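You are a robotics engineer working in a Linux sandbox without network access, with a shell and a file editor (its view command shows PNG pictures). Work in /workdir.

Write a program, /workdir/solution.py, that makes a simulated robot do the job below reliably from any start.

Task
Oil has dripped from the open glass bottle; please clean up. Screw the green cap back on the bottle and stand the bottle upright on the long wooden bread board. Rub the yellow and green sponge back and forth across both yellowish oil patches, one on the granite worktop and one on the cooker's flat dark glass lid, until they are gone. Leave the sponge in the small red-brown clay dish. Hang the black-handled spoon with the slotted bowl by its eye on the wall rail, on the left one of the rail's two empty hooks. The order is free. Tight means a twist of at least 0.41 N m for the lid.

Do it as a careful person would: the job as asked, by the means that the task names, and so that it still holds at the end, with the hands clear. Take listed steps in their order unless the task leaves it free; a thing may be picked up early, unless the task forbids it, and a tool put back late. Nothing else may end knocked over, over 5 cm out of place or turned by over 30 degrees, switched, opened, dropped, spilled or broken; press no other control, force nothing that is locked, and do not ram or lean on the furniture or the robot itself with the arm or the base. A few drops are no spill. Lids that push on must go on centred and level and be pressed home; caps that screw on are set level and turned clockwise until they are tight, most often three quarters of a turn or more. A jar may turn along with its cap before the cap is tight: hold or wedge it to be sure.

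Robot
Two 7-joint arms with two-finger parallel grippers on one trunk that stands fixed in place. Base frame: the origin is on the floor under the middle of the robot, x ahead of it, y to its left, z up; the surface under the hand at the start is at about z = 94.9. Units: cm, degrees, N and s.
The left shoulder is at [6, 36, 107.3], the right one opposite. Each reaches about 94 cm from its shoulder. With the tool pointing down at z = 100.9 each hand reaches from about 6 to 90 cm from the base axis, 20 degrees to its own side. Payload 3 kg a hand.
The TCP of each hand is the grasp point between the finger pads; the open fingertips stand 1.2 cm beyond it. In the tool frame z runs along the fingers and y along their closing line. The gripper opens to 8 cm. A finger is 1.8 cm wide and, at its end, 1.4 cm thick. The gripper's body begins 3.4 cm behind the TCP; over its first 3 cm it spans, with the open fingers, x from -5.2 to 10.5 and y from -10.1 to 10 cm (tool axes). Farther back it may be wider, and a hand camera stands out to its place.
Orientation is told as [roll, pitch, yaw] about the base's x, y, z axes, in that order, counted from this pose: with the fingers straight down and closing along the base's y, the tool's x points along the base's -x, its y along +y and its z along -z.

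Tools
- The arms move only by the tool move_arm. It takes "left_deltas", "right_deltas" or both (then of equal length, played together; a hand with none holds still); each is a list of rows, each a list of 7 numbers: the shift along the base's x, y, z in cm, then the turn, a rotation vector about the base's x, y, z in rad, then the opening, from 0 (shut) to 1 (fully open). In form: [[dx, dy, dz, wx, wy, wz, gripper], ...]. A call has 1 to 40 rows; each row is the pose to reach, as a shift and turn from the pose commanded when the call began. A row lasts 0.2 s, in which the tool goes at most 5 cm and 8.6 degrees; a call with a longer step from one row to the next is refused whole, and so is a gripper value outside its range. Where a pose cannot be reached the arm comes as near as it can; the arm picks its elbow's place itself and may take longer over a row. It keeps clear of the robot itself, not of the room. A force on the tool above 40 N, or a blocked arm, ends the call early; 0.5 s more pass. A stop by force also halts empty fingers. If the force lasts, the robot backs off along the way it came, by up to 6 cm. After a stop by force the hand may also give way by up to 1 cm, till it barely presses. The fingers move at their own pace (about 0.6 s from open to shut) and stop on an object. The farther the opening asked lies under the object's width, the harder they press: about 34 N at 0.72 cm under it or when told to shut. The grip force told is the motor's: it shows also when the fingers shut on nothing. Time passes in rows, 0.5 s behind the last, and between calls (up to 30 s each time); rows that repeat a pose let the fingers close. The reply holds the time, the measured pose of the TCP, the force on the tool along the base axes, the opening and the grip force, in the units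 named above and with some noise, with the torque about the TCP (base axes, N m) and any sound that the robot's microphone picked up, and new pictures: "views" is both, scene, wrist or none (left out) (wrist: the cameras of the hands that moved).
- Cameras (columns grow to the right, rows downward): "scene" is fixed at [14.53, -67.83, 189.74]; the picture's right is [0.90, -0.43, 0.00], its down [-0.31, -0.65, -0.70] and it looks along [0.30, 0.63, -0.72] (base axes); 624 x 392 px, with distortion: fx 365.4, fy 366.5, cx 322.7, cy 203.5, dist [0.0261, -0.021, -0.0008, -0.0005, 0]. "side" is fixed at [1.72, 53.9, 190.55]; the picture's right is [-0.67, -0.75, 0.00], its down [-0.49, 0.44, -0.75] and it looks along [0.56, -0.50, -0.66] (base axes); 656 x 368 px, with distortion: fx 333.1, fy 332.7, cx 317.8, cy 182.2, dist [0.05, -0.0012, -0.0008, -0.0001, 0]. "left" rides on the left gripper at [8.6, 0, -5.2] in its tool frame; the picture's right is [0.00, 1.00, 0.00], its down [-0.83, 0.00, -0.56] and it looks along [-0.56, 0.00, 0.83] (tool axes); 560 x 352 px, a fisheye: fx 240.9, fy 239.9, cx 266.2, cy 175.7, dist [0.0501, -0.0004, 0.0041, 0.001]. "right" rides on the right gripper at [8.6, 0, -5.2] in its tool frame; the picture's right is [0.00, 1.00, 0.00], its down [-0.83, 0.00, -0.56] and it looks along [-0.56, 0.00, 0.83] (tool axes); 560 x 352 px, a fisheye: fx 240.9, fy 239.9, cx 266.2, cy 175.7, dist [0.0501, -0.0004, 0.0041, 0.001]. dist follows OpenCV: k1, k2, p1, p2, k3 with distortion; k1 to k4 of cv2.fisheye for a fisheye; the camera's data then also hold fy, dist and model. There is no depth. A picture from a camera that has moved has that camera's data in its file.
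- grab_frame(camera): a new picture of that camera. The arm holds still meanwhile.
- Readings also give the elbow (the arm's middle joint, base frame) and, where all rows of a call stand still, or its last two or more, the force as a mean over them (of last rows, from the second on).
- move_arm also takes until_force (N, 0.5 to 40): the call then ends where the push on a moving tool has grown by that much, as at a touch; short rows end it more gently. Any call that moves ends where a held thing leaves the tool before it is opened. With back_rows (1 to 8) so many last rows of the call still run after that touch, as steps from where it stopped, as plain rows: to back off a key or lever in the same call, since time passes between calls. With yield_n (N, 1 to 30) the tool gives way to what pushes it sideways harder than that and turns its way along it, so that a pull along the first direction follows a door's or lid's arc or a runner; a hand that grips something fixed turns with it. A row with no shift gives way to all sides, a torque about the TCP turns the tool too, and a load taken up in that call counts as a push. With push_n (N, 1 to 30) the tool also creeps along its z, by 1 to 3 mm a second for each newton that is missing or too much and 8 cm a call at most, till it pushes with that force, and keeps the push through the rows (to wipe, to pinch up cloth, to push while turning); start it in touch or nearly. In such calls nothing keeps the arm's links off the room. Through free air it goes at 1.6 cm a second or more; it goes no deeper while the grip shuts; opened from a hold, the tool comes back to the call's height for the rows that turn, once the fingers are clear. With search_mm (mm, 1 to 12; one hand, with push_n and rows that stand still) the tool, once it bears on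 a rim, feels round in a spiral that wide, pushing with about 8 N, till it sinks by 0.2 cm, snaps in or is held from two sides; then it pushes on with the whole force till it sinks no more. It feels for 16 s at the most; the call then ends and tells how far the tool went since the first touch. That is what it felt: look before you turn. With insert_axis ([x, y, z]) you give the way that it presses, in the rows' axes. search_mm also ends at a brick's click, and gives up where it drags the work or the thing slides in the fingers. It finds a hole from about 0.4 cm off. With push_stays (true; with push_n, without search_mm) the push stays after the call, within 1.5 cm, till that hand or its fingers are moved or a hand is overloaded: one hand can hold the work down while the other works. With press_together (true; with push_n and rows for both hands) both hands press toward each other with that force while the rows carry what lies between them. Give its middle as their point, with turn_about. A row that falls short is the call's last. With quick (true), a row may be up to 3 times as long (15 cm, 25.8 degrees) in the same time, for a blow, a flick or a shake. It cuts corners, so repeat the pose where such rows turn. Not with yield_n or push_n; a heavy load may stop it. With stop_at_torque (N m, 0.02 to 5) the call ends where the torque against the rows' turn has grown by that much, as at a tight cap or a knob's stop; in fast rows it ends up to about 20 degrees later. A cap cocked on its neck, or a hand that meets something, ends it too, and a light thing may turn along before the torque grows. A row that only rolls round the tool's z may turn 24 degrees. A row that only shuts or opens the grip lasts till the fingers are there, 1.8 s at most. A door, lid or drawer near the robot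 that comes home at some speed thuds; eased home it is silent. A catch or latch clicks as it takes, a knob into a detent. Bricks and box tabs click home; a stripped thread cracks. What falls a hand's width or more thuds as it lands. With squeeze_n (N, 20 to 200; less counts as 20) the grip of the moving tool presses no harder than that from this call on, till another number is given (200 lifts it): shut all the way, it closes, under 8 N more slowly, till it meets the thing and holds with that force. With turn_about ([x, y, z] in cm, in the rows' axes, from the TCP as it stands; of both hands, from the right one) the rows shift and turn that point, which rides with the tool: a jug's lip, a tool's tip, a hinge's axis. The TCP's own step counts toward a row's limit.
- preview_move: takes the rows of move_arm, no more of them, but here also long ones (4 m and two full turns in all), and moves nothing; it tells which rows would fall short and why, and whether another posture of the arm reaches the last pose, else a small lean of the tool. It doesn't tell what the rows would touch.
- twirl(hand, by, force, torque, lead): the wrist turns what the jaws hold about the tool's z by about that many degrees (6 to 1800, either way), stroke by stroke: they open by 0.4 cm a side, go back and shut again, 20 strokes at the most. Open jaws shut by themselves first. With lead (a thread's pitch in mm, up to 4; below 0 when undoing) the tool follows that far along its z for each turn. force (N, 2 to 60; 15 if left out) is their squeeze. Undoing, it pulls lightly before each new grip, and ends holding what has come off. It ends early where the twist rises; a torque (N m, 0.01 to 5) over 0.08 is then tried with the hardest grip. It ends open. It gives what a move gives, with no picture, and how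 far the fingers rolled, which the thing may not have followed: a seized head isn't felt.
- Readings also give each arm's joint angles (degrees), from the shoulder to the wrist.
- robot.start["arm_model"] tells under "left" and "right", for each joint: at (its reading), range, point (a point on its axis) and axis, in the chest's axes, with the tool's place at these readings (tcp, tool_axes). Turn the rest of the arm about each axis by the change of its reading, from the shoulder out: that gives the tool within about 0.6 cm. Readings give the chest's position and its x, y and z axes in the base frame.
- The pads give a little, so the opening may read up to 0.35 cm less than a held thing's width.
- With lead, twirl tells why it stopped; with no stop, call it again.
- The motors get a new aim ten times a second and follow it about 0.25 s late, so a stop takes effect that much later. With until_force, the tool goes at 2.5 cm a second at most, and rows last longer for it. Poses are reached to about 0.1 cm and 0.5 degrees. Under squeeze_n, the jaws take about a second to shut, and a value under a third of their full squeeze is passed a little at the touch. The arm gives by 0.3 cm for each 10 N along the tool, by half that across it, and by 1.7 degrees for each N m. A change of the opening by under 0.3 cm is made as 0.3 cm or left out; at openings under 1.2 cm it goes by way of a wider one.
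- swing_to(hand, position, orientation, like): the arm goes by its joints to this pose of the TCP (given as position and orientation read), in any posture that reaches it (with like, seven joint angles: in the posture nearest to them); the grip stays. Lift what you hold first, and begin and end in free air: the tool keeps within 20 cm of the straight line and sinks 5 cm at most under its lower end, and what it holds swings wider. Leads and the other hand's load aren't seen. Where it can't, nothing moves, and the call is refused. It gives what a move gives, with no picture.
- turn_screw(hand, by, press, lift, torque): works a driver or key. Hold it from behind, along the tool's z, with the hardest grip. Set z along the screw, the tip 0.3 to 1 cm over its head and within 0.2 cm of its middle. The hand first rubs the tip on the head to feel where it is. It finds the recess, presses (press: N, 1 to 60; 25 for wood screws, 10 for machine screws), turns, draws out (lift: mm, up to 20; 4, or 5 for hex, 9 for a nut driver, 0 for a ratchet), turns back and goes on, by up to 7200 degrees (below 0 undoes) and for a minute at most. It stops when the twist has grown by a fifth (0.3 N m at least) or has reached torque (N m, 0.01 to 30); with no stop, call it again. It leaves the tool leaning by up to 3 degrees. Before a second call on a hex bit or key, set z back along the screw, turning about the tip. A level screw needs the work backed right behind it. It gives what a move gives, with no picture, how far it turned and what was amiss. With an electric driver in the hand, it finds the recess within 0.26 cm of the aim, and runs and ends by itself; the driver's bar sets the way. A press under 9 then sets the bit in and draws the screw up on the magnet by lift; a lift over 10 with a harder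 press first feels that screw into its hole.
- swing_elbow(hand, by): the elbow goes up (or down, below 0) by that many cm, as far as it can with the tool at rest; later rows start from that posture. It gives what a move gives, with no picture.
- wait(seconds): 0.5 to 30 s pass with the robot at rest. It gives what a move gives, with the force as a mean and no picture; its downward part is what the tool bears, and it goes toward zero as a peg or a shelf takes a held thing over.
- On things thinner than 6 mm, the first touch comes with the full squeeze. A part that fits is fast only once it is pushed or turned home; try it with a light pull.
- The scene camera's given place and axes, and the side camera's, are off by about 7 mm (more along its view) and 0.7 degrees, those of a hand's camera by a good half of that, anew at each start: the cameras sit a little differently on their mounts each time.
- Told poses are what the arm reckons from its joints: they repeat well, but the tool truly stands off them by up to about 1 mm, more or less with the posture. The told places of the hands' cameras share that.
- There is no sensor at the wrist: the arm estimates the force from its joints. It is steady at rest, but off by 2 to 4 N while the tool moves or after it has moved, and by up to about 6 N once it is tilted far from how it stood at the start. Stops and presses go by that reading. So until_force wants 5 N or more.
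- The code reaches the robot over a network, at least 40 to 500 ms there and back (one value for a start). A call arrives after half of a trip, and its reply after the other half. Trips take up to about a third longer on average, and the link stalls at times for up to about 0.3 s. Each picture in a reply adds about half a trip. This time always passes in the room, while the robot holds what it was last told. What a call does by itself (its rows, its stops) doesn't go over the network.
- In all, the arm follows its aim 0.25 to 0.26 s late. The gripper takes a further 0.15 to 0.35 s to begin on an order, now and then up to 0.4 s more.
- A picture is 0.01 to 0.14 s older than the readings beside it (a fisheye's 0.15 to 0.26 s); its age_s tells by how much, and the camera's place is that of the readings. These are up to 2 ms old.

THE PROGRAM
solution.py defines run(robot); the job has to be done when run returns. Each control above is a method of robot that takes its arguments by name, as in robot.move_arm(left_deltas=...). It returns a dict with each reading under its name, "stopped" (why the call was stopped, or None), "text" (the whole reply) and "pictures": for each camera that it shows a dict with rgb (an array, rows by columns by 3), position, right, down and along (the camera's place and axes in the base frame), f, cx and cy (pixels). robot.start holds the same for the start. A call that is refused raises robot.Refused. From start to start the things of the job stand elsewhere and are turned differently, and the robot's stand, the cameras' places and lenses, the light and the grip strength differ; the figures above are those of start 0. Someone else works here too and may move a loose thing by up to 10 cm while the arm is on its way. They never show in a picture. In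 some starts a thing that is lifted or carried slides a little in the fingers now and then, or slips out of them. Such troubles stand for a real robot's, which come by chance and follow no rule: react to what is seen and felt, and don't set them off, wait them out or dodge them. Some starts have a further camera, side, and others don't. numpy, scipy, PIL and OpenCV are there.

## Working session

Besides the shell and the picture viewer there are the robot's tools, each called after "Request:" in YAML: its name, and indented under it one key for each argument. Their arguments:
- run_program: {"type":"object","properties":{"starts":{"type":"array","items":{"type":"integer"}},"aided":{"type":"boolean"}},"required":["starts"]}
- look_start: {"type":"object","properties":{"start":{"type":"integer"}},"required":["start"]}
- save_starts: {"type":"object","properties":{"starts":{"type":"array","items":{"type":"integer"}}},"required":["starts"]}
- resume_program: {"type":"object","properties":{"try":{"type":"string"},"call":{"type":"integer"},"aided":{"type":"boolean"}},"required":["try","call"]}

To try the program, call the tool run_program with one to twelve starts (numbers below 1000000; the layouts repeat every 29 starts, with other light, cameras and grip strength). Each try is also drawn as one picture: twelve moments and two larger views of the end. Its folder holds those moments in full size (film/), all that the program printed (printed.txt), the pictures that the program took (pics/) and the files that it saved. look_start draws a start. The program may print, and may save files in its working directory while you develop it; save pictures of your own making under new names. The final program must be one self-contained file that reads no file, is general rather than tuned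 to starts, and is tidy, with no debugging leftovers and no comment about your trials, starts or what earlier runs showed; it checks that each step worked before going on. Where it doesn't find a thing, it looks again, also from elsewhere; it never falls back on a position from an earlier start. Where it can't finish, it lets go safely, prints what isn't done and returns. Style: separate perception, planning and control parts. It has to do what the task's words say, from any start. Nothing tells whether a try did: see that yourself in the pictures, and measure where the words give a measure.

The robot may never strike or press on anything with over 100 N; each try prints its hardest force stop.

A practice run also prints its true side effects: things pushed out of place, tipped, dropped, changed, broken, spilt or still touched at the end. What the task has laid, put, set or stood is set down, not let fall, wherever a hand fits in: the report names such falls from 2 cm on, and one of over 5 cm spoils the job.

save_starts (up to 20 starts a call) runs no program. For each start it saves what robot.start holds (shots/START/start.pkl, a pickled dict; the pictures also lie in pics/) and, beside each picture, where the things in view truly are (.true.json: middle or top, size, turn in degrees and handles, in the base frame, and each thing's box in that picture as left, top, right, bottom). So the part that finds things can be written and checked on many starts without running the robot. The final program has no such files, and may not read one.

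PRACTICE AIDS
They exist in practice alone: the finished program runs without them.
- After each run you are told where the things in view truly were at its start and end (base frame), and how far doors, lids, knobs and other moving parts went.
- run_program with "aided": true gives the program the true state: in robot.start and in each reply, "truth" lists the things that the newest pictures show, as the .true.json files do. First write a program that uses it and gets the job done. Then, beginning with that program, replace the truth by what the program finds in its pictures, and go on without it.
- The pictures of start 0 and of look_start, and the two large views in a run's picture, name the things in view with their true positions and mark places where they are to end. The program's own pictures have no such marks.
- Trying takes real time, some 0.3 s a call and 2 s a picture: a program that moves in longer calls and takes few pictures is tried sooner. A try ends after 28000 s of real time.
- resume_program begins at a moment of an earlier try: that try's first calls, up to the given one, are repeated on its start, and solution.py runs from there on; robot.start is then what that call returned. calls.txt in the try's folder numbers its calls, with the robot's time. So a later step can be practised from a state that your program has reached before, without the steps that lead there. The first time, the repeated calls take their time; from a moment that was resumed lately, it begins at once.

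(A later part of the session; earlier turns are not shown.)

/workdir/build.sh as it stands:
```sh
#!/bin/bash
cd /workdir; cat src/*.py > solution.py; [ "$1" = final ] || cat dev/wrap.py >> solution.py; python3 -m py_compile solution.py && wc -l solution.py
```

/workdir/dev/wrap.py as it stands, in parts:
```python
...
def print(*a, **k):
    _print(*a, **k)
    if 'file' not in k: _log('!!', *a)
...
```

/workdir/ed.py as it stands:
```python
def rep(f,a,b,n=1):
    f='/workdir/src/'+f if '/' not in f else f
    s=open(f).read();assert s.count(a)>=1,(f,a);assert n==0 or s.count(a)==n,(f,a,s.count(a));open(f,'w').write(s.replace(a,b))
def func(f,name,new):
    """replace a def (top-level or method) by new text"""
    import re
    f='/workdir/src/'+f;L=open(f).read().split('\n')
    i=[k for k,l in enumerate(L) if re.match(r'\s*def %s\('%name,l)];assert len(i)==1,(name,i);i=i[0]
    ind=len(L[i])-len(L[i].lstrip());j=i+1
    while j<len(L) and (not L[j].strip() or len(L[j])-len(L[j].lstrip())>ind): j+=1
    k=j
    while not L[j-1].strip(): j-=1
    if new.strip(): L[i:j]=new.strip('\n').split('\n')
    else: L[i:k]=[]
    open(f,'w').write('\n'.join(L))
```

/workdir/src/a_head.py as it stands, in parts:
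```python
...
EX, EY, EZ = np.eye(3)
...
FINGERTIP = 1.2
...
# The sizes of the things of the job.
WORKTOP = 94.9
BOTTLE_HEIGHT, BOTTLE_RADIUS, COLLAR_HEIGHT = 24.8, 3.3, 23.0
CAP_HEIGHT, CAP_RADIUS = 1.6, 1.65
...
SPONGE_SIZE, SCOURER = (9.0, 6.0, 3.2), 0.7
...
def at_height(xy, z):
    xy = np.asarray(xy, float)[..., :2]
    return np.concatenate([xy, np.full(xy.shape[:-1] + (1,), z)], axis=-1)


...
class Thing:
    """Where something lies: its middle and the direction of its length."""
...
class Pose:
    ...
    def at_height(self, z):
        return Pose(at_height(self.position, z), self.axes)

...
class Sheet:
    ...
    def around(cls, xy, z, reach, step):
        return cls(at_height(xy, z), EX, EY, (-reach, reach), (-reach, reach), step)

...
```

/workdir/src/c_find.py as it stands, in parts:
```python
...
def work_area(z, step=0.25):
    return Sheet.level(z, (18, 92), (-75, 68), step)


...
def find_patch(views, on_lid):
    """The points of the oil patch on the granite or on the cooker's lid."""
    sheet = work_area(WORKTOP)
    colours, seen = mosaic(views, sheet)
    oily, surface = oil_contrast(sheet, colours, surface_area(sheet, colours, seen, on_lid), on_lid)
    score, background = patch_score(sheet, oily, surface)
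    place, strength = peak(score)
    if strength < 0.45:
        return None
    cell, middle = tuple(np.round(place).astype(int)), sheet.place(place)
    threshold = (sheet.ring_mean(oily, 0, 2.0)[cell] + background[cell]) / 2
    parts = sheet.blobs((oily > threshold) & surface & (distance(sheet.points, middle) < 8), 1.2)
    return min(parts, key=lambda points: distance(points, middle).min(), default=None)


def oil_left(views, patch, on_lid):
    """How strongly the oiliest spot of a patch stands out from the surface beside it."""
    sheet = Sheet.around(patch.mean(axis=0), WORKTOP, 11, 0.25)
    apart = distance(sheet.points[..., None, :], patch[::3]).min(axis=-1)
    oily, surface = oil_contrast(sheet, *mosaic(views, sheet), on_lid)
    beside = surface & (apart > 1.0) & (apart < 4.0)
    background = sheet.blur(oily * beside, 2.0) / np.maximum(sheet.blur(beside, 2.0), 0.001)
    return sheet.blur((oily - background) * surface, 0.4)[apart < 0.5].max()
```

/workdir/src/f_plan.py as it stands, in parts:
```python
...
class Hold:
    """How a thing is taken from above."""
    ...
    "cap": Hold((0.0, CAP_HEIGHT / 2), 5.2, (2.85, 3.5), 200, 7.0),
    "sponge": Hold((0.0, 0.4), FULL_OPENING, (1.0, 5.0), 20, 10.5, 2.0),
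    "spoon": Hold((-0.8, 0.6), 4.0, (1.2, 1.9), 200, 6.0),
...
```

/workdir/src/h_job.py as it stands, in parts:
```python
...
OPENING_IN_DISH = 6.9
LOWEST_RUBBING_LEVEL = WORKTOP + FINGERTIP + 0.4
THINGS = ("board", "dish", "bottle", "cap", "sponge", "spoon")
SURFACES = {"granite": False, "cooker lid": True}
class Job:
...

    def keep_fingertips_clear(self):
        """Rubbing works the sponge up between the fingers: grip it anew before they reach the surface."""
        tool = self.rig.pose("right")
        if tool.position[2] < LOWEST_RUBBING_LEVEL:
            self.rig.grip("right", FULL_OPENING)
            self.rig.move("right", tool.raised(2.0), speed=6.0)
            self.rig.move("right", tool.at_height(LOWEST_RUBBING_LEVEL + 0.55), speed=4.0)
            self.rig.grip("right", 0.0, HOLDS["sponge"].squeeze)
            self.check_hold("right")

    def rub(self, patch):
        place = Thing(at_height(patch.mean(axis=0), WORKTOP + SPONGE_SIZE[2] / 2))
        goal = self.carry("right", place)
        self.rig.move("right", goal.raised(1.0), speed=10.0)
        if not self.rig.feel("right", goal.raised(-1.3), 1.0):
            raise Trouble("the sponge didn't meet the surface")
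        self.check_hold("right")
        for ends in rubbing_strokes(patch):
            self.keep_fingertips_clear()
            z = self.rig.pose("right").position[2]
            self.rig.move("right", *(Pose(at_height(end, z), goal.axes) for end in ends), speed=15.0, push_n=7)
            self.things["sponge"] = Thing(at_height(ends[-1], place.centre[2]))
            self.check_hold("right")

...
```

```bash
cd /workdir && for d in runs/016_* runs/017_*; do grep -A1 -E "stow_sponge.*(carry/move)|wipe_patches/fetch/lay_aside/carry" $d/log.txt | grep -v '^--' | sed -E 's/.*carry\/move . \[[^,]*, [^,]*, ([0-9.]+)\].*/\1/; s/.*T sponge \[ *[^ ]+ +[^ ]+ +([0-9.]+) *\].*/-\1/' | tr '\n' ' '; echo $d; done
python3 - <<'EOF'
from ed import *
rep('src/f_plan.py','"sponge": Hold((0.0, 0.4),','"sponge": Hold((0.0, 0.45),')
rep('src/a_head.py','WORKTOP = 94.9\n','WORKTOP, LID_TOP = 94.9, 94.7\n')
rep('src/c_find.py','''    sheet = work_area(WORKTOP)
    colours, seen = mosaic''','''    sheet = work_area(LID_TOP if on_lid else WORKTOP)
    colours, seen = mosaic''')
rep('src/c_find.py','Sheet.around(patch.mean(axis=0), WORKTOP, 11, 0.25)','Sheet.around(patch.mean(axis=0), patch[0, 2], 11, 0.25)')
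rep('src/h_job.py','LOWEST_RUBBING_LEVEL = WORKTOP + FINGERTIP + 0.4\n','')
rep('src/h_job.py','def keep_fingertips_clear(self):','def keep_fingertips_clear(self, surface_level, grip_level):')
rep('src/h_job.py','< LOWEST_RUBBING_LEVEL:','< surface_level + FINGERTIP + 0.3:')
rep('src/h_job.py','LOWEST_RUBBING_LEVEL + 0.55','grip_level')
rep('src/h_job.py','self.keep_fingertips_clear()','self.keep_fingertips_clear(patch[0, 2], goal.position[2] + 0.1)')
rep('src/h_job.py','place = Thing(at_height(patch.mean(axis=0), WORKTOP + SPONGE_SIZE[2] / 2))','place = Thing(patch.mean(axis=0) + SPONGE_SIZE[2] / 2 * EZ)')
EOF
./build.sh; grep -n "def keep_fingertips_clear" -A26 src/h_job.py
```

```text
100.58 -100.1 102.83 -102.1 runs/016_start274631
102.91 -102.2 runs/016_start787529
100.46 -100. 102.72 -102.2 runs/017_start22122
100.45 -100.1 102.79 -102.4 runs/017_start274631
102.78 -102.3 runs/017_start787529
1701 solution.py
309:    def keep_fingertips_clear(self, surface_level, grip_level):
310-        """Rubbing works the sponge up between the fingers: grip it anew before they reach the surface."""
311-        tool = self.rig.pose("right")
312-        if tool.position[2] < surface_level + FINGERTIP + 0.3:
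313-            self.rig.grip("right", FULL_OPENING)
314-            self.rig.move("right", tool.raised(2.0), speed=6.0)
315-            self.rig.move("right", tool.at_height(grip_level), speed=4.0)
316-            self.rig.grip("right", 0.0, HOLDS["sponge"].squeeze)
317-            self.check_hold("right")
318-
319-    def rub(self, patch):
320-        place = Thing(patch.mean(axis=0) + SPONGE_SIZE[2] / 2 * EZ)
321-        goal = self.carry("right", place)
322-        self.rig.move("right", goal.raised(1.0), speed=10.0)
323-        if not self.rig.feel("right", goal.raised(-1.3), 1.0):
324-            raise Trouble("the sponge didn't meet the surface")
325-        self.check_hold("right")
326-        for ends in rubbing_strokes(patch):
327-            self.keep_fingertips_clear(patch[0, 2], goal.position[2] + 0.1)
328-            z = self.rig.pose("right").position[2]
329-            self.rig.move("right", *(Pose(at_height(end, z), goal.axes) for end in ends), speed=15.0, push_n=7)
330-            self.things["sponge"] = Thing(at_height(ends[-1], place.centre[2]))
331-            self.check_hold("right")
332-
333-    def wipe_patches(self):
334-        oily = [surface for surface in reversed(SURFACES) if surface in self.patches and surface not in self.wiped]
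335-        if oily:
```

```bash
cd /workdir && python3 - <<'EOF'
from ed import *
rep('src/f_plan.py','"sponge": Hold((0.0, 0.45),','"sponge": Hold((0.0, 0.4),')
rep('src/h_job.py','goal.position[2] + 0.1)','goal.position[2] + 0.15)')
EOF
./build.sh; python3 -c "
import random
random.seed(6)
L=[5,1,4,14,16,19,22,23,24,26,28,10]
S=[29*random.randrange(1100,30000)+l for l in L];print(S,[s%29 for s in S])"
```

```text
1701 solution.py
[785789, 577159, 812961, 108474, 492813, 756223, 280510, 66897, 32330, 170256, 661779, 589203] [5, 1, 4, 14, 16, 19, 22, 23, 24, 26, 28, 10]
```

Request:
run_program:
  starts: [785789,577159,812961,108474,492813,756223,280510,66897,32330,170256,661779,589203]

```text
start 785789: the program ran to its end; ended at 911 s after 403 calls; force stops 0; side effects: oil bottle tipped; picture: runs/018_start785789/film.png
truly, at the start (base frame, cm): screw-top oil bottle middle [51.7, 7.6, 107.3], turned -109.0 degrees; long bread board middle [75.0, -8.5, 95.7], turned -89.0 degrees; sponge middle [47.3, -22.9, 96.5]; small clay dish middle [48.3, 41.8, 96.8], turned 156.0 degrees; slotted spoon middle [71.6, 18.2, 95.7], turned -90.0 degrees; tool rail hook 6 top [89.8, -13.0, 137.1], turned -90.0 degrees
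truly, at the end (base frame, cm): screw-top oil bottle middle [69.0, 13.5, 99.7], turned -174.0 degrees; long bread board middle [75.0, -8.5, 95.7], turned -89.0 degrees; sponge middle [48.3, 42.0, 97.3]; small clay dish middle [48.3, 41.8, 96.8], turned 156.0 degrees; slotted spoon middle [71.6, 18.2, 95.7], turned -90.0 degrees; tool rail hook 6 top [89.8, -13.0, 137.1], turned -90.0 degrees; oven dial middle [31.8, -44.0, 83.2], turned to 0.0 degrees (shut 0.0, open 240.0); cooker glass lid middle [54.1, -77.5, 94.0], turned to -0.0 degrees (shut 0.0, open 90.0); front left burner knob middle [31.8, -57.3, 83.2], turned to 0.0 degrees (shut 0.0, open 180.0); back left burner knob middle [31.8, -64.5, 83.2], turned to 0.0 degrees (shut 0.0, open 180.0); serving spoon middle [90.0, -24.5, 119.6], turned -90.0 degrees; coffee cup middle [74.2, 53.6, 119.6], turned 71.0 degrees; lid middle [67.8, 25.3, 99.6], turned 168.0 degrees; middle burner knob middle [31.8, -71.8, 83.2], turned to 0.0 degrees (shut 0.0, open 180.0)
truly, parts that move: top green drawer slides from 0 (shut) to 390 (open) mm: 0 at the start, 0 to 0 on the way, 0 at the end; cooker glass lid turns from 0 (shut) to 90 (open) degrees: -0 at the start, -0 to -0 on the way, -0 at the end; front left burner knob turns from 0 (shut) to 180 (open) degrees: 0 at the start, 0 to 0 on the way, 0 at the end; back left burner knob turns from 0 (shut) to 180 (open) degrees: 0 at the start, 0 to 0 on the way, 0 at the end; oven dial turns from 0 (shut) to 240 (open) degrees: 0 at the start, 0 to 0 on the way, 0 at the end; microwave stop button slides from 0 (shut) to 3 (open) mm: -0 at the start, -0 to -0 on the way, -0 at the end; microwave start button slides from 0 (shut) to 3 (open) mm: -0 at the start, -0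 to -0 on the way, -0 at the end; middle burner knob turns from 0 (shut) to 180 (open) degrees: 0 at the start, 0 to 0 on the way, 0 at the end
Trouble: the bottle isn't where it was.
Trouble: the bottle isn't where it was.
Trouble: the bottle isn't where it was.
Trouble: the bottle isn't where it was.
Trouble: the bottle isn't where it was.
Trouble: the bottle isn't where it was.
Trouble: the bottle isn't where it was.
Trouble: the fingers met something on their way round the spoon.
Trouble: the fingers met something on their way round the spoon.
Trouble: the fingers met something on their way round the spoon.
Trouble: the fingers met something on their way round the spoon.
Trouble: the fingers met something on their way round the spoon.
Trouble: the fingers met something on their way round the spoon.
Trouble: the fingers met something on their way round the spoon.
["the bottle isn't capped and on the board (the bottle isn't where it was)", "the spoon isn't on its hook (the fingers met something on their way round the spoon)"]

start 577159: the program ran to its end; ended at 431 s after 154 calls; force stops 0; side effects: none; picture: runs/018_start577159/film.png
truly, at the start (base frame, cm): screw-top oil bottle middle [45.3, -23.7, 107.3], turned -69.0 degrees; long bread board middle [70.0, -8.5, 95.7], turned -89.0 degrees; sponge middle [32.2, -24.0, 96.5]; small clay dish middle [56.8, 33.9, 96.8], turned 143.0 degrees; slotted spoon middle [66.6, 18.2, 95.7], turned -90.0 degrees; tool rail hook 6 top [84.8, -13.0, 137.1], turned -90.0 degrees
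truly, at the end (base frame, cm): screw-top oil bottle middle [69.9, 3.2, 108.9], turned -68.0 degrees; long bread board middle [70.0, -8.5, 95.7], turned -89.0 degrees; sponge middle [56.8, 34.0, 97.3]; small clay dish middle [56.8, 33.9, 96.8], turned 143.0 degrees; slotted spoon middle [85.0, -13.2, 120.7], turned 101.0 degrees; tool rail hook 6 top [84.8, -13.0, 137.1], turned -90.0 degrees; oven dial middle [26.8, -44.0, 83.2], turned to 0.0 degrees (shut 0.0, open 240.0); cooker glass lid middle [49.2, -77.5, 94.0], turned to -0.0 degrees (shut 0.0, open 90.0); coffee cup middle [69.2, 53.6, 119.6], turned 71.0 degrees; front left burner knob middle [26.8, -57.3, 83.2], turned to 0.0 degrees (shut 0.0, open 180.0); back left burner knob middle [26.8, -64.5, 83.2], turned to 0.0 degrees (shut 0.0, open 180.0); serving spoon middle [85.1, -24.5, 119.6], turned -90.0 degrees; coffee cup middle [69.1, 56.9, 105.1], turned 7.0 degrees; coffee cup middle [71.4, 59.8, 117.2], turned -58.0 degrees; coffee cup middle [75.9, 53.4, 117.5], turned -164.0 degrees; coffee cup middle [73.2, 52.5, 104.9], turned 137.0 degrees
truly, parts that move: microwave start button slides from 0 (shut) to 3 (open) mm: -0 at the start, -0 to -0 on the way, -0 at the end; microwave time dial turns from 0 (shut) to 330 (open) degrees: -0 at the start, -0 to -0 on the way, -0 at the end; microwave stop button slides from 0 (shut) to 3 (open) mm: -0 at the start, -0 to -0 on the way, -0 at the end; oven dial turns from 0 (shut) to 240 (open) degrees: 0 at the start, 0 to 0 on the way, 0 at the end; cooker glass lid turns from 0 (shut) to 90 (open) degrees: -0 at the start, -0 to -0 on the way, -0 at the end; back left burner knob turns from 0 (shut) to 180 (open) degrees: 0 at the start, 0 to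 0 on the way, 0 at the end; front left burner knob turns from 0 (shut) to 180 (open) degrees: 0 at the start, 0 to 0 on the way, 0 at the end
[]

start 812961: the program ran to its end; ended at 353 s after 137 calls; force stops 0; side effects: none; picture: runs/018_start812961/film.png
truly, at the start (base frame, cm): screw-top oil bottle middle [38.6, 7.7, 107.3], turned -74.0 degrees; long bread board middle [70.0, -8.5, 95.7], turned -89.0 degrees; sponge middle [42.9, -26.2, 96.5]; small clay dish middle [56.8, 32.7, 96.8], turned -18.0 degrees; slotted spoon middle [66.6, 18.2, 95.7], turned -90.0 degrees; tool rail hook 6 top [84.8, -13.0, 137.1], turned -90.0 degrees
truly, at the end (base frame, cm): screw-top oil bottle middle [70.0, 3.1, 108.9], turned -105.0 degrees; long bread board middle [70.0, -8.5, 95.7], turned -89.0 degrees; sponge middle [56.8, 32.7, 97.3]; small clay dish middle [56.8, 32.7, 96.8], turned -18.0 degrees; slotted spoon middle [85.0, -12.8, 120.7], turned 100.0 degrees; tool rail hook 6 top [84.8, -13.0, 137.1], turned -90.0 degrees; oven dial middle [26.8, -44.0, 83.2], turned to 0.0 degrees (shut 0.0, open 240.0); cooker glass lid middle [49.2, -77.5, 94.0], turned to -0.0 degrees (shut 0.0, open 90.0); coffee cup middle [69.2, 53.6, 119.6], turned 71.0 degrees; front left burner knob middle [26.8, -57.3, 83.2], turned to 0.0 degrees (shut 0.0, open 180.0); back left burner knob middle [26.8, -64.5, 83.2], turned to 0.0 degrees (shut 0.0, open 180.0); serving spoon middle [85.1, -24.5, 119.6], turned -90.0 degrees; microwave time dial middle [62.1, 71.3, 111.9], turned to -0.0 degrees (shut 0.0, open 330.0); coffee cup middle [69.1, 56.9, 105.1], turned 7.0 degrees; coffee cup middle [71.4, 59.8, 117.2], turned -58.0 degrees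; microwave stop button middle [60.2, 72.6, 105.4], slid to -0.0 (shut 0.0, open 0.3)
truly, parts that move: microwave time dial turns from 0 (shut) to 330 (open) degrees: -0 at the start, -0 to -0 on the way, -0 at the end; microwave stop button slides from 0 (shut) to 3 (open) mm: -0 at the start, -0 to -0 on the way, -0 at the end; microwave start button slides from 0 (shut) to 3 (open) mm: -0 at the start, -0 to -0 on the way, -0 at the end; top green drawer slides from 0 (shut) to 390 (open) mm: 0 at the start, 0 to 0 on the way, 0 at the end; oven dial turns from 0 (shut) to 240 (open) degrees: 0 at the start, 0 to 0 on the way, 0 at the end; cooker glass lid turns from 0 (shut) to 90 (open) degrees: -0 at the start, -0 to -0 on the way, -0 at the end; front left burner knob turns from 0 (shut) to 180 (open) degrees: 0 at the start, 0 to 0 on the way, 0 at the end; back left burner knob turns from 0 (shut) to 180 (open) degrees: 0 at the start, 0 to 0 on the way, 0 at the end
[]

start 108474: the program ran to its end; ended at 406 s after 142 calls; force stops 0; side effects: none; picture: runs/018_start108474/film.png
truly, at the start (base frame, cm): screw-top oil bottle middle [49.1, 9.7, 107.3], turned -99.0 degrees; long bread board middle [68.0, -6.1, 95.7], turned -93.0 degrees; sponge middle [40.3, -17.4, 96.5]; small clay dish middle [48.7, 37.9, 96.8], turned -34.0 degrees; slotted spoon middle [66.6, 23.0, 95.7], turned -90.0 degrees; tool rail hook 6 top [84.8, -8.0, 137.1], turned -90.0 degrees
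truly, at the end (base frame, cm): screw-top oil bottle middle [68.1, 5.6, 108.9], turned -111.0 degrees; long bread board middle [68.0, -6.1, 95.7], turned -93.0 degrees; sponge middle [48.7, 38.0, 97.3]; small clay dish middle [48.7, 37.9, 96.8], turned -34.0 degrees; slotted spoon middle [85.2, -8.0, 120.7], turned 89.0 degrees; tool rail hook 6 top [84.8, -8.0, 137.1], turned -90.0 degrees; oven dial middle [26.8, -39.0, 83.2], turned to 0.0 degrees (shut 0.0, open 240.0); cooker glass lid middle [49.1, -72.5, 94.0], turned to -0.0 degrees (shut 0.0, open 90.0); front left burner knob middle [26.8, -52.3, 83.2], turned to 0.0 degrees (shut 0.0, open 180.0); coffee cup middle [69.2, 58.6, 119.6], turned 71.0 degrees; back left burner knob middle [26.8, -59.5, 83.2], turned to 0.0 degrees (shut 0.0, open 180.0); serving spoon middle [85.0, -19.5, 119.6], turned -90.0 degrees; coffee cup middle [69.2, 61.9, 105.1], turned 7.0 degrees; coffee cup middle [71.5, 64.8, 117.2], turned -58.0 degrees
truly, parts that move: top green drawer slides from 0 (shut) to 390 (open) mm: 0 at the start, 0 to 0 on the way, 0 at the end; oven dial turns from 0 (shut) to 240 (open) degrees: 0 at the start, 0 to 0 on the way, 0 at the end; cooker glass lid turns from 0 (shut) to 90 (open) degrees: -0 at the start, -0 to -0 on the way, -0 at the end; front left burner knob turns from 0 (shut) to 180 (open) degrees: 0 at the start, 0 to 0 on the way, 0 at the end; back left burner knob turns from 0 (shut) to 180 (open) degrees: 0 at the start, 0 to 0 on the way, 0 at the end; microwave start button slides from 0 (shut) to 3 (open) mm: -0 at the start, -0 to -0 on the way, -0 at the end; microwave stop button slides from 0 (shut) to 3 (open) mm: -0 at the start, -0 to -0 on the way, -0 at the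 end
[]

start 492813: the program ran to its end; ended at 818 s after 352 calls; force stops 0; side effects: oil bottle tipped; picture: runs/018_start492813/film.png
truly, at the start (base frame, cm): screw-top oil bottle middle [38.2, 10.1, 107.3], turned -161.0 degrees; long bread board middle [68.6, -6.0, 95.7], turned 86.0 degrees; sponge middle [30.8, -16.5, 96.5]; small clay dish middle [52.2, 42.6, 96.8], turned 156.0 degrees; slotted spoon middle [66.6, 23.0, 95.7], turned -90.0 degrees; tool rail hook 6 top [84.8, -8.0, 137.1], turned -90.0 degrees
truly, at the end (base frame, cm): screw-top oil bottle middle [74.1, 22.2, 98.7], turned 150.0 degrees; long bread board middle [68.6, -6.0, 95.7], turned 86.0 degrees; sponge middle [52.2, 42.6, 97.3]; small clay dish middle [52.2, 42.6, 96.8], turned 156.0 degrees; slotted spoon middle [85.4, -8.1, 120.7], turned 79.0 degrees; tool rail hook 6 top [84.8, -8.0, 137.1], turned -90.0 degrees; oven dial middle [26.8, -39.0, 83.2], turned to 0.0 degrees (shut 0.0, open 240.0); cooker glass lid middle [49.2, -72.5, 94.0], turned to -0.0 degrees (shut 0.0, open 90.0); front left burner knob middle [26.8, -52.3, 83.2], turned to 0.0 degrees (shut 0.0, open 180.0); back left burner knob middle [26.8, -59.5, 83.2], turned to 0.0 degrees (shut 0.0, open 180.0); serving spoon middle [85.1, -19.5, 119.6], turned -90.0 degrees; coffee cup middle [69.1, 61.9, 105.1], turned 7.0 degrees; middle burner knob middle [26.8, -66.8, 83.2], turned to 0.0 degrees (shut 0.0, open 180.0)
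truly, parts that move: top green drawer slides from 0 (shut) to 390 (open) mm: 0 at the start, 0 to 0 on the way, 0 at the end; cooker glass lid turns from 0 (shut) to 90 (open) degrees: -0 at the start, -0 to -0 on the way, -0 at the end; oven dial turns from 0 (shut) to 240 (open) degrees: 0 at the start, 0 to 0 on the way, 0 at the end; front left burner knob turns from 0 (shut) to 180 (open) degrees: 0 at the start, 0 to 0 on the way, 0 at the end; back left burner knob turns from 0 (shut) to 180 (open) degrees: 0 at the start, 0 to 0 on the way, 0 at the end; microwave start button slides from 0 (shut) to 3 (open) mm: -0 at the start, -0 to -0 on the way, -0 at the end; microwave stop button slides from 0 (shut) to 3 (open) mm: -0 at the start, -0 to -0 on the way, -0 at the end; middle burner knob turns from 0 (shut) to 180 (open) degrees: 0 at the start, 0 to 0 on the way, 0 at the end
Trouble: the bottle isn't where it was.
Trouble: the bottle isn't where it was.
Trouble: the bottle isn't where it was.
Trouble: the bottle isn't where it was.
Trouble: the bottle isn't where it was.
Trouble: the bottle isn't where it was.
Trouble: the bottle isn't where it was.
Trouble: the spoon has turned in the fingers.
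Trouble: the right arm didn't get where it was sent: stopped in row 12 (right hand): the held thing left the tool; the commanded pose is now the measured one.
["the bottle isn't capped and on the board (the bottle isn't where it was)"]

start 756223: the program ran to its end; ended at 372 s after 138 calls; force stops 0; side effects: none; picture: runs/018_start756223/film.png
truly, at the start (base frame, cm): screw-top oil bottle middle [36.3, 16.0, 107.3], turned -125.0 degrees; long bread board middle [70.0, 1.5, 95.7], turned -89.0 degrees; sponge middle [40.6, -12.0, 96.5]; small clay dish middle [51.7, 45.1, 96.8], turned -153.0 degrees; slotted spoon middle [66.6, 28.2, 95.7], turned -90.0 degrees; tool rail hook 6 top [84.8, -3.0, 137.1], turned -90.0 degrees
truly, at the end (base frame, cm): screw-top oil bottle middle [65.7, -16.0, 108.9], turned -172.0 degrees; long bread board middle [70.0, 1.5, 95.7], turned -89.0 degrees; sponge middle [51.7, 45.2, 97.3]; small clay dish middle [51.7, 45.1, 96.8], turned -153.0 degrees; slotted spoon middle [85.3, -3.0, 120.7], turned 100.0 degrees; tool rail hook 6 top [84.8, -3.0, 137.1], turned -90.0 degrees; lid middle [65.7, -16.0, 120.9], turned -25.0 degrees; cooker glass lid middle [49.1, -67.5, 94.0], turned to -0.0 degrees (shut 0.0, open 90.0); front left burner knob middle [26.8, -47.3, 83.2], turned to 0.0 degrees (shut 0.0, open 180.0); back left burner knob middle [26.8, -54.5, 83.2], turned to 0.0 degrees (shut 0.0, open 180.0); serving spoon middle [85.0, -14.5, 119.6], turned -90.0 degrees; coffee cup middle [69.2, 63.6, 119.6], turned 71.0 degrees; middle burner knob middle [26.8, -61.8, 83.2], turned to 0.0 degrees (shut 0.0, open 180.0)
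truly, parts that move: top green drawer slides from 0 (shut) to 390 (open) mm: 0 at the start, 0 to 0 on the way, 0 at the end; oven dial turns from 0 (shut) to 240 (open) degrees: 0 at the start, 0 to 0 on the way, 0 at the end; cooker glass lid turns from 0 (shut) to 90 (open) degrees: -0 at the start, -0 to -0 on the way, -0 at the end; front left burner knob turns from 0 (shut) to 180 (open) degrees: 0 at the start, 0 to 0 on the way, 0 at the end; microwave time dial turns from 0 (shut) to 330 (open) degrees: -0 at the start, -0 to -0 on the way, -0 at the end; microwave start button slides from 0 (shut) to 3 (open) mm: -0 at the start, -0 to -0 on the way, -0 at the end; back left burner knob turns from 0 (shut) to 180 (open) degrees: 0 at the start, 0 to 0 on the way, 0 at the end; middle burner knob turns from 0 (shut) to 180 (open) degrees: 0 at the start, 0 to 0 on the way, 0 at the end
[]

start 280510: the program ran to its end; ended at 422 s after 138 calls; force stops 0; side effects: none; picture: runs/018_start280510/film.png
truly, at the start (base frame, cm): screw-top oil bottle middle [48.3, 6.3, 107.3], turned 110.0 degrees; long bread board middle [67.5, -5.2, 95.7], turned -92.0 degrees; sponge middle [42.5, -17.9, 96.5]; small clay dish middle [51.2, 38.1, 96.8], turned 57.0 degrees; slotted spoon middle [66.6, 23.0, 95.7], turned -90.0 degrees; tool rail hook 6 top [84.8, -8.0, 137.1], turned -90.0 degrees
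truly, at the end (base frame, cm): screw-top oil bottle middle [67.6, 6.3, 108.9], turned 98.0 degrees; long bread board middle [67.5, -5.2, 95.7], turned -92.0 degrees; sponge middle [51.2, 38.0, 97.3]; small clay dish middle [51.2, 38.1, 96.8], turned 57.0 degrees; slotted spoon middle [85.0, -8.0, 120.7], turned 89.0 degrees; tool rail hook 6 top [84.8, -8.0, 137.1], turned -90.0 degrees; cooker glass lid middle [49.2, -72.5, 94.0], turned to -0.0 degrees (shut 0.0, open 90.0); serving spoon middle [85.1, -19.5, 119.6], turned -90.0 degrees; coffee cup middle [69.1, 61.9, 105.1], turned 7.0 degrees
truly, parts that move: top green drawer slides from 0 (shut) to 390 (open) mm: 0 at the start, 0 to 0 on the way, 0 at the end; cooker glass lid turns from 0 (shut) to 90 (open) degrees: -0 at the start, -0 to -0 on the way, -0 at the end; microwave start button slides from 0 (shut) to 3 (open) mm: -0 at the start, -0 to -0 on the way, -0 at the end; oven dial turns from 0 (shut) to 240 (open) degrees: 0 at the start, 0 to 0 on the way, 0 at the end
[]

start 66897: the program ran to its end; ended at 407 s after 138 calls; force stops 0; side effects: none; picture: runs/018_start66897/film.png
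truly, at the start (base frame, cm): screw-top oil bottle middle [52.4, 8.5, 107.3], turned -128.0 degrees; long bread board middle [70.0, 1.5, 95.7], turned -89.0 degrees; sponge middle [44.3, -14.7, 96.5]; small clay dish middle [44.8, 46.8, 96.8], turned 5.0 degrees; slotted spoon middle [66.6, 28.2, 95.7], turned -90.0 degrees; tool rail hook 6 top [84.8, -3.0, 137.1], turned -90.0 degrees
truly, at the end (base frame, cm): screw-top oil bottle middle [65.8, -16.2, 108.9], turned -160.0 degrees; long bread board middle [70.0, 1.5, 95.7], turned -89.0 degrees; sponge middle [44.8, 46.9, 97.3]; small clay dish middle [44.8, 46.8, 96.8], turned 5.0 degrees; slotted spoon middle [85.1, -2.9, 120.7], turned 101.0 degrees; tool rail hook 6 top [84.8, -3.0, 137.1], turned -90.0 degrees; lid middle [65.8, -16.2, 120.9], turned -29.0 degrees; oven dial middle [26.8, -34.0, 83.2], turned to 0.0 degrees (shut 0.0, open 240.0); cooker glass lid middle [49.1, -67.5, 94.0], turned to -0.0 degrees (shut 0.0, open 90.0); front left burner knob middle [26.8, -47.3, 83.2], turned to 0.0 degrees (shut 0.0, open 180.0); back left burner knob middle [26.8, -54.5, 83.2], turned to 0.0 degrees (shut 0.0, open 180.0); serving spoon middle [85.0, -14.5, 119.6], turned -90.0 degrees; coffee cup middle [69.2, 63.6, 119.6], turned 71.0 degrees; middle burner knob middle [26.8, -61.8, 83.2], turned to 0.0 degrees (shut 0.0, open 180.0)
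truly, parts that move: oven dial turns from 0 (shut) to 240 (open) degrees: 0 at the start, 0 to 0 on the way, 0 at the end; cooker glass lid turns from 0 (shut) to 90 (open) degrees: -0 at the start, -0 to -0 on the way, -0 at the end; microwave start button slides from 0 (shut) to 3 (open) mm: -0 at the start, -0 to -0 on the way, -0 at the end; microwave stop button slides from 0 (shut) to 3 (open) mm: -0 at the start, -0 to -0 on the way, -0 at the end; microwave time dial turns from 0 (shut) to 330 (open) degrees: -0 at the start, -0 to -0 on the way, -0 at the end; front left burner knob turns from 0 (shut) to 180 (open) degrees: 0 at the start, 0 to 0 on the way, 0 at the end; back left burner knob turns from 0 (shut) to 180 (open) degrees: 0 at the start, 0 to 0 on the way, 0 at the end; middle burner knob turns from 0 (shut) to 180 (open) degrees: 0 at the start, 0 to 0 on the way, 0 at the end
[]

start 32330: the program ran to its end; ended at 416 s after 150 calls; force stops 0; side effects: none; picture: runs/018_start32330/film.png
truly, at the start (base frame, cm): screw-top oil bottle middle [37.8, 9.2, 107.3], turned -127.0 degrees; long bread board middle [65.8, -10.6, 95.7], turned -89.0 degrees; sponge middle [31.3, -26.2, 96.5]; small clay dish middle [58.0, 34.9, 96.8], turned 106.0 degrees; slotted spoon middle [66.6, 18.0, 95.7], turned -90.0 degrees; tool rail hook 6 top [84.8, -13.0, 137.1], turned -90.0 degrees
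truly, at the end (base frame, cm): screw-top oil bottle middle [64.3, -1.0, 108.9], turned -160.0 degrees; long bread board middle [65.8, -10.6, 95.7], turned -89.0 degrees; sponge middle [58.0, 35.0, 97.3]; small clay dish middle [58.0, 34.9, 96.8], turned 106.0 degrees; slotted spoon middle [84.9, -12.9, 120.7], turned 81.0 degrees; tool rail hook 6 top [84.8, -13.0, 137.1], turned -90.0 degrees; oven dial middle [26.8, -44.0, 83.2], turned to 0.0 degrees (shut 0.0, open 240.0); cooker glass lid middle [49.1, -77.5, 94.0], turned to -0.0 degrees (shut 0.0, open 90.0); coffee cup middle [69.2, 53.6, 119.6], turned 71.0 degrees; front left burner knob middle [26.8, -57.3, 83.2], turned to 0.0 degrees (shut 0.0, open 180.0); back left burner knob middle [26.8, -64.5, 83.2], turned to 0.0 degrees (shut 0.0, open 180.0); serving spoon middle [85.0, -24.5, 119.6], turned -90.0 degrees; coffee cup middle [69.2, 56.9, 105.1], turned 7.0 degrees; coffee cup middle [73.2, 52.5, 104.9], turned 137.0 degrees; middle burner knob middle [26.8, -71.8, 83.2], turned to 0.0 degrees (shut 0.0, open 180.0)
truly, parts that move: microwave stop button slides from 0 (shut) to 3 (open) mm: -0 at the start, -0 to -0 on the way, -0 at the end; microwave start button slides from 0 (shut) to 3 (open) mm: -0 at the start, -0 to -0 on the way, -0 at the end; top green drawer slides from 0 (shut) to 390 (open) mm: 0 at the start, 0 to 0 on the way, 0 at the end; cooker glass lid turns from 0 (shut) to 90 (open) degrees: -0 at the start, -0 to -0 on the way, -0 at the end; microwave time dial turns from 0 (shut) to 330 (open) degrees: -0 at the start, -0 to -0 on the way, -0 at the end; front left burner knob turns from 0 (shut) to 180 (open) degrees: 0 at the start, 0 to 0 on the way, 0 at the end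; oven dial turns from 0 (shut) to 240 (open) degrees: 0 at the start, 0 to 0 on the way, 0 at the end; back left burner knob turns from 0 (shut) to 180 (open) degrees: 0 at the start, 0 to 0 on the way, 0 at the end
[]

start 170256: the program ran to its end; ended at 376 s after 137 calls; force stops 0; side effects: none; picture: runs/018_start170256/film.png
truly, at the start (base frame, cm): screw-top oil bottle middle [32.0, 7.8, 107.3], turned 101.0 degrees; long bread board middle [70.0, -8.5, 95.7], turned -89.0 degrees; sponge middle [51.0, -24.1, 96.5]; small clay dish middle [43.2, 34.1, 96.8], turned -82.0 degrees; slotted spoon middle [66.6, 18.2, 95.7], turned -90.0 degrees; tool rail hook 6 top [84.8, -13.0, 137.1], turned -90.0 degrees
truly, at the end (base frame, cm): screw-top oil bottle middle [70.0, 3.2, 108.9], turned 75.0 degrees; long bread board middle [70.0, -8.5, 95.7], turned -89.0 degrees; sponge middle [43.2, 34.1, 97.3]; small clay dish middle [43.2, 34.1, 96.8], turned -82.0 degrees; slotted spoon middle [85.1, -12.9, 120.7], turned 100.0 degrees; tool rail hook 6 top [84.8, -13.0, 137.1], turned -90.0 degrees; oven dial middle [26.8, -44.0, 83.2], turned to 0.0 degrees (shut 0.0, open 240.0); cooker glass lid middle [49.1, -77.5, 94.0], turned to -0.0 degrees (shut 0.0, open 90.0); coffee cup middle [69.2, 53.6, 119.6], turned 71.0 degrees; front left burner knob middle [26.8, -57.3, 83.2], turned to 0.0 degrees (shut 0.0, open 180.0); back left burner knob middle [26.8, -64.5, 83.2], turned to 0.0 degrees (shut 0.0, open 180.0); serving spoon middle [85.0, -24.5, 119.6], turned -90.0 degrees; coffee cup middle [71.5, 59.8, 117.2], turned -58.0 degrees; microwave stop button middle [60.2, 72.6, 105.4], slid to -0.0 (shut 0.0, open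 0.3); coffee cup middle [75.9, 53.4, 117.5], turned -164.0 degrees; coffee cup middle [73.2, 52.5, 104.9], turned 137.0 degrees
truly, parts that move: microwave time dial turns from 0 (shut) to 330 (open) degrees: -0 at the start, -0 to -0 on the way, -0 at the end; microwave stop button slides from 0 (shut) to 3 (open) mm: -0 at the start, -0 to -0 on the way, -0 at the end; microwave start button slides from 0 (shut) to 3 (open) mm: -0 at the start, -0 to -0 on the way, -0 at the end; top green drawer slides from 0 (shut) to 390 (open) mm: 0 at the start, 0 to 0 on the way, 0 at the end; oven dial turns from 0 (shut) to 240 (open) degrees: 0 at the start, 0 to 0 on the way, 0 at the end; cooker glass lid turns from 0 (shut) to 90 (open) degrees: -0 at the start, -0 to -0 on the way, -0 at the end; front left burner knob turns from 0 (shut) to 180 (open) degrees: 0 at the start, 0 to 0 on the way, 0 at the end; back left burner knob turns from 0 (shut) to 180 (open) degrees: 0 at the start, 0 to 0 on the way, 0 at the end
[]

start 661779: the program ran to its end; ended at 364 s after 139 calls; force stops 0; side effects: none; picture: runs/018_start661779/film.png
truly, at the start (base frame, cm): screw-top oil bottle middle [47.3, 5.3, 107.3], turned -117.0 degrees; long bread board middle [65.0, -3.5, 95.7], turned -89.0 degrees; sponge middle [35.0, -21.1, 96.5]; small clay dish middle [39.6, 41.6, 96.8], turned -89.0 degrees; slotted spoon middle [61.6, 23.2, 95.7], turned -90.0 degrees; tool rail hook 6 top [79.8, -8.0, 137.1], turned -90.0 degrees
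truly, at the end (base frame, cm): screw-top oil bottle middle [64.8, 6.0, 108.9], turned -135.0 degrees; long bread board middle [65.0, -3.5, 95.7], turned -89.0 degrees; sponge middle [39.6, 41.6, 97.3]; small clay dish middle [39.6, 41.6, 96.8], turned -89.0 degrees; slotted spoon middle [80.4, -8.0, 120.7], turned 100.0 degrees; tool rail hook 6 top [79.8, -8.0, 137.1], turned -90.0 degrees; coffee cup middle [64.2, 58.6, 119.6], turned 71.0 degrees; oven dial middle [21.8, -39.0, 83.2], turned to 0.0 degrees (shut 0.0, open 240.0); cooker glass lid middle [44.2, -72.5, 94.0], turned to -0.0 degrees (shut 0.0, open 90.0); coffee cup middle [64.1, 61.9, 105.1], turned 7.0 degrees; coffee cup middle [66.4, 64.8, 117.2], turned -58.0 degrees; serving spoon middle [80.1, -19.5, 119.6], turned -90.0 degrees; coffee cup middle [70.9, 58.4, 117.5], turned -164.0 degrees; coffee cup middle [68.2, 57.5, 104.9], turned 137.0 degrees; microwave time dial middle [57.1, 76.3, 111.9], turned to -0.0 degrees (shut 0.0, open 330.0); mug tree middle [68.0, 61.0, 113.5], turned -65.0 degrees
truly, parts that move: microwave time dial turns from 0 (shut) to 330 (open) degrees: -0 at the start, -0 to -0 on the way, -0 at the end; microwave stop button slides from 0 (shut) to 3 (open) mm: -0 at the start, -0 to -0 on the way, -0 at the end; top green drawer slides from 0 (shut) to 390 (open) mm: 0 at the start, 0 to 0 on the way, 0 at the end; oven dial turns from 0 (shut) to 240 (open) degrees: 0 at the start, 0 to 0 on the way, 0 at the end; cooker glass lid turns from 0 (shut) to 90 (open) degrees: -0 at the start, -0 to -0 on the way, -0 at the end; microwave start button slides from 0 (shut) to 3 (open) mm: -0 at the start, -0 to -0 on the way, -0 at the end
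[]

start 589203: the program ran to its end; ended at 395 s after 150 calls; force stops 0; side effects: none; picture: runs/018_start589203/film.png
truly, at the start (base frame, cm): screw-top oil bottle middle [37.5, 3.1, 107.3], turned -17.0 degrees; long bread board middle [65.0, -8.5, 95.7], turned -89.0 degrees; sponge middle [33.0, -27.1, 96.5]; small clay dish middle [36.5, 32.8, 96.8], turned 46.0 degrees; slotted spoon middle [61.6, 18.2, 95.7], turned -90.0 degrees; tool rail hook 6 top [79.8, -13.0, 137.1], turned -90.0 degrees
truly, at the end (base frame, cm): screw-top oil bottle middle [65.6, 3.2, 108.9], turned -51.0 degrees; long bread board middle [65.0, -8.5, 95.7], turned -89.0 degrees; sponge middle [36.5, 32.8, 97.3]; small clay dish middle [36.5, 32.8, 96.8], turned 45.0 degrees; slotted spoon middle [80.1, -13.0, 120.7], turned 100.0 degrees; tool rail hook 6 top [79.8, -13.0, 137.1], turned -90.0 degrees; coffee cup middle [64.2, 53.6, 119.6], turned 71.0 degrees; oven dial middle [21.8, -44.0, 83.2], turned to 0.0 degrees (shut 0.0, open 240.0); cooker glass lid middle [44.2, -77.5, 94.0], turned to -0.0 degrees (shut 0.0, open 90.0); coffee cup middle [64.1, 56.9, 105.1], turned 7.0 degrees; coffee cup middle [66.4, 59.8, 117.2], turned -58.0 degrees; microwave time dial middle [57.1, 71.3, 111.9], turned to -0.0 degrees (shut 0.0, open 330.0); coffee cup middle [70.9, 53.4, 117.5], turned -164.0 degrees; coffee cup middle [68.2, 52.5, 104.9], turned 137.0 degrees; microwave stop button middle [55.2, 72.6, 105.4], slid to -0.0 (shut 0.0, open 0.3); serving spoon middle [80.1, -24.5, 119.6], turned -90.0 degrees
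truly, parts that move: microwave time dial turns from 0 (shut) to 330 (open) degrees: -0 at the start, -0 to -0 on the way, -0 at the end; microwave stop button slides from 0 (shut) to 3 (open) mm: -0 at the start, -0 to -0 on the way, -0 at the end; microwave start button slides from 0 (shut) to 3 (open) mm: -0 at the start, -0 to -0 on the way, -0 at the end; top green drawer slides from 0 (shut) to 390 (open) mm: 0 at the start, 0 to 0 on the way, 0 at the end; cooker glass lid turns from 0 (shut) to 90 (open) degrees: -0 at the start, -0 to -0 on the way, -0 at the end; oven dial turns from 0 (shut) to 240 (open) degrees: 0 at the start, 0 to 0 on the way, 0 at the end; front left burner knob turns from 0 (shut) to 180 (open) degrees: 0 at the start, 0 to 0 on the way, 0 at the end
[]
```

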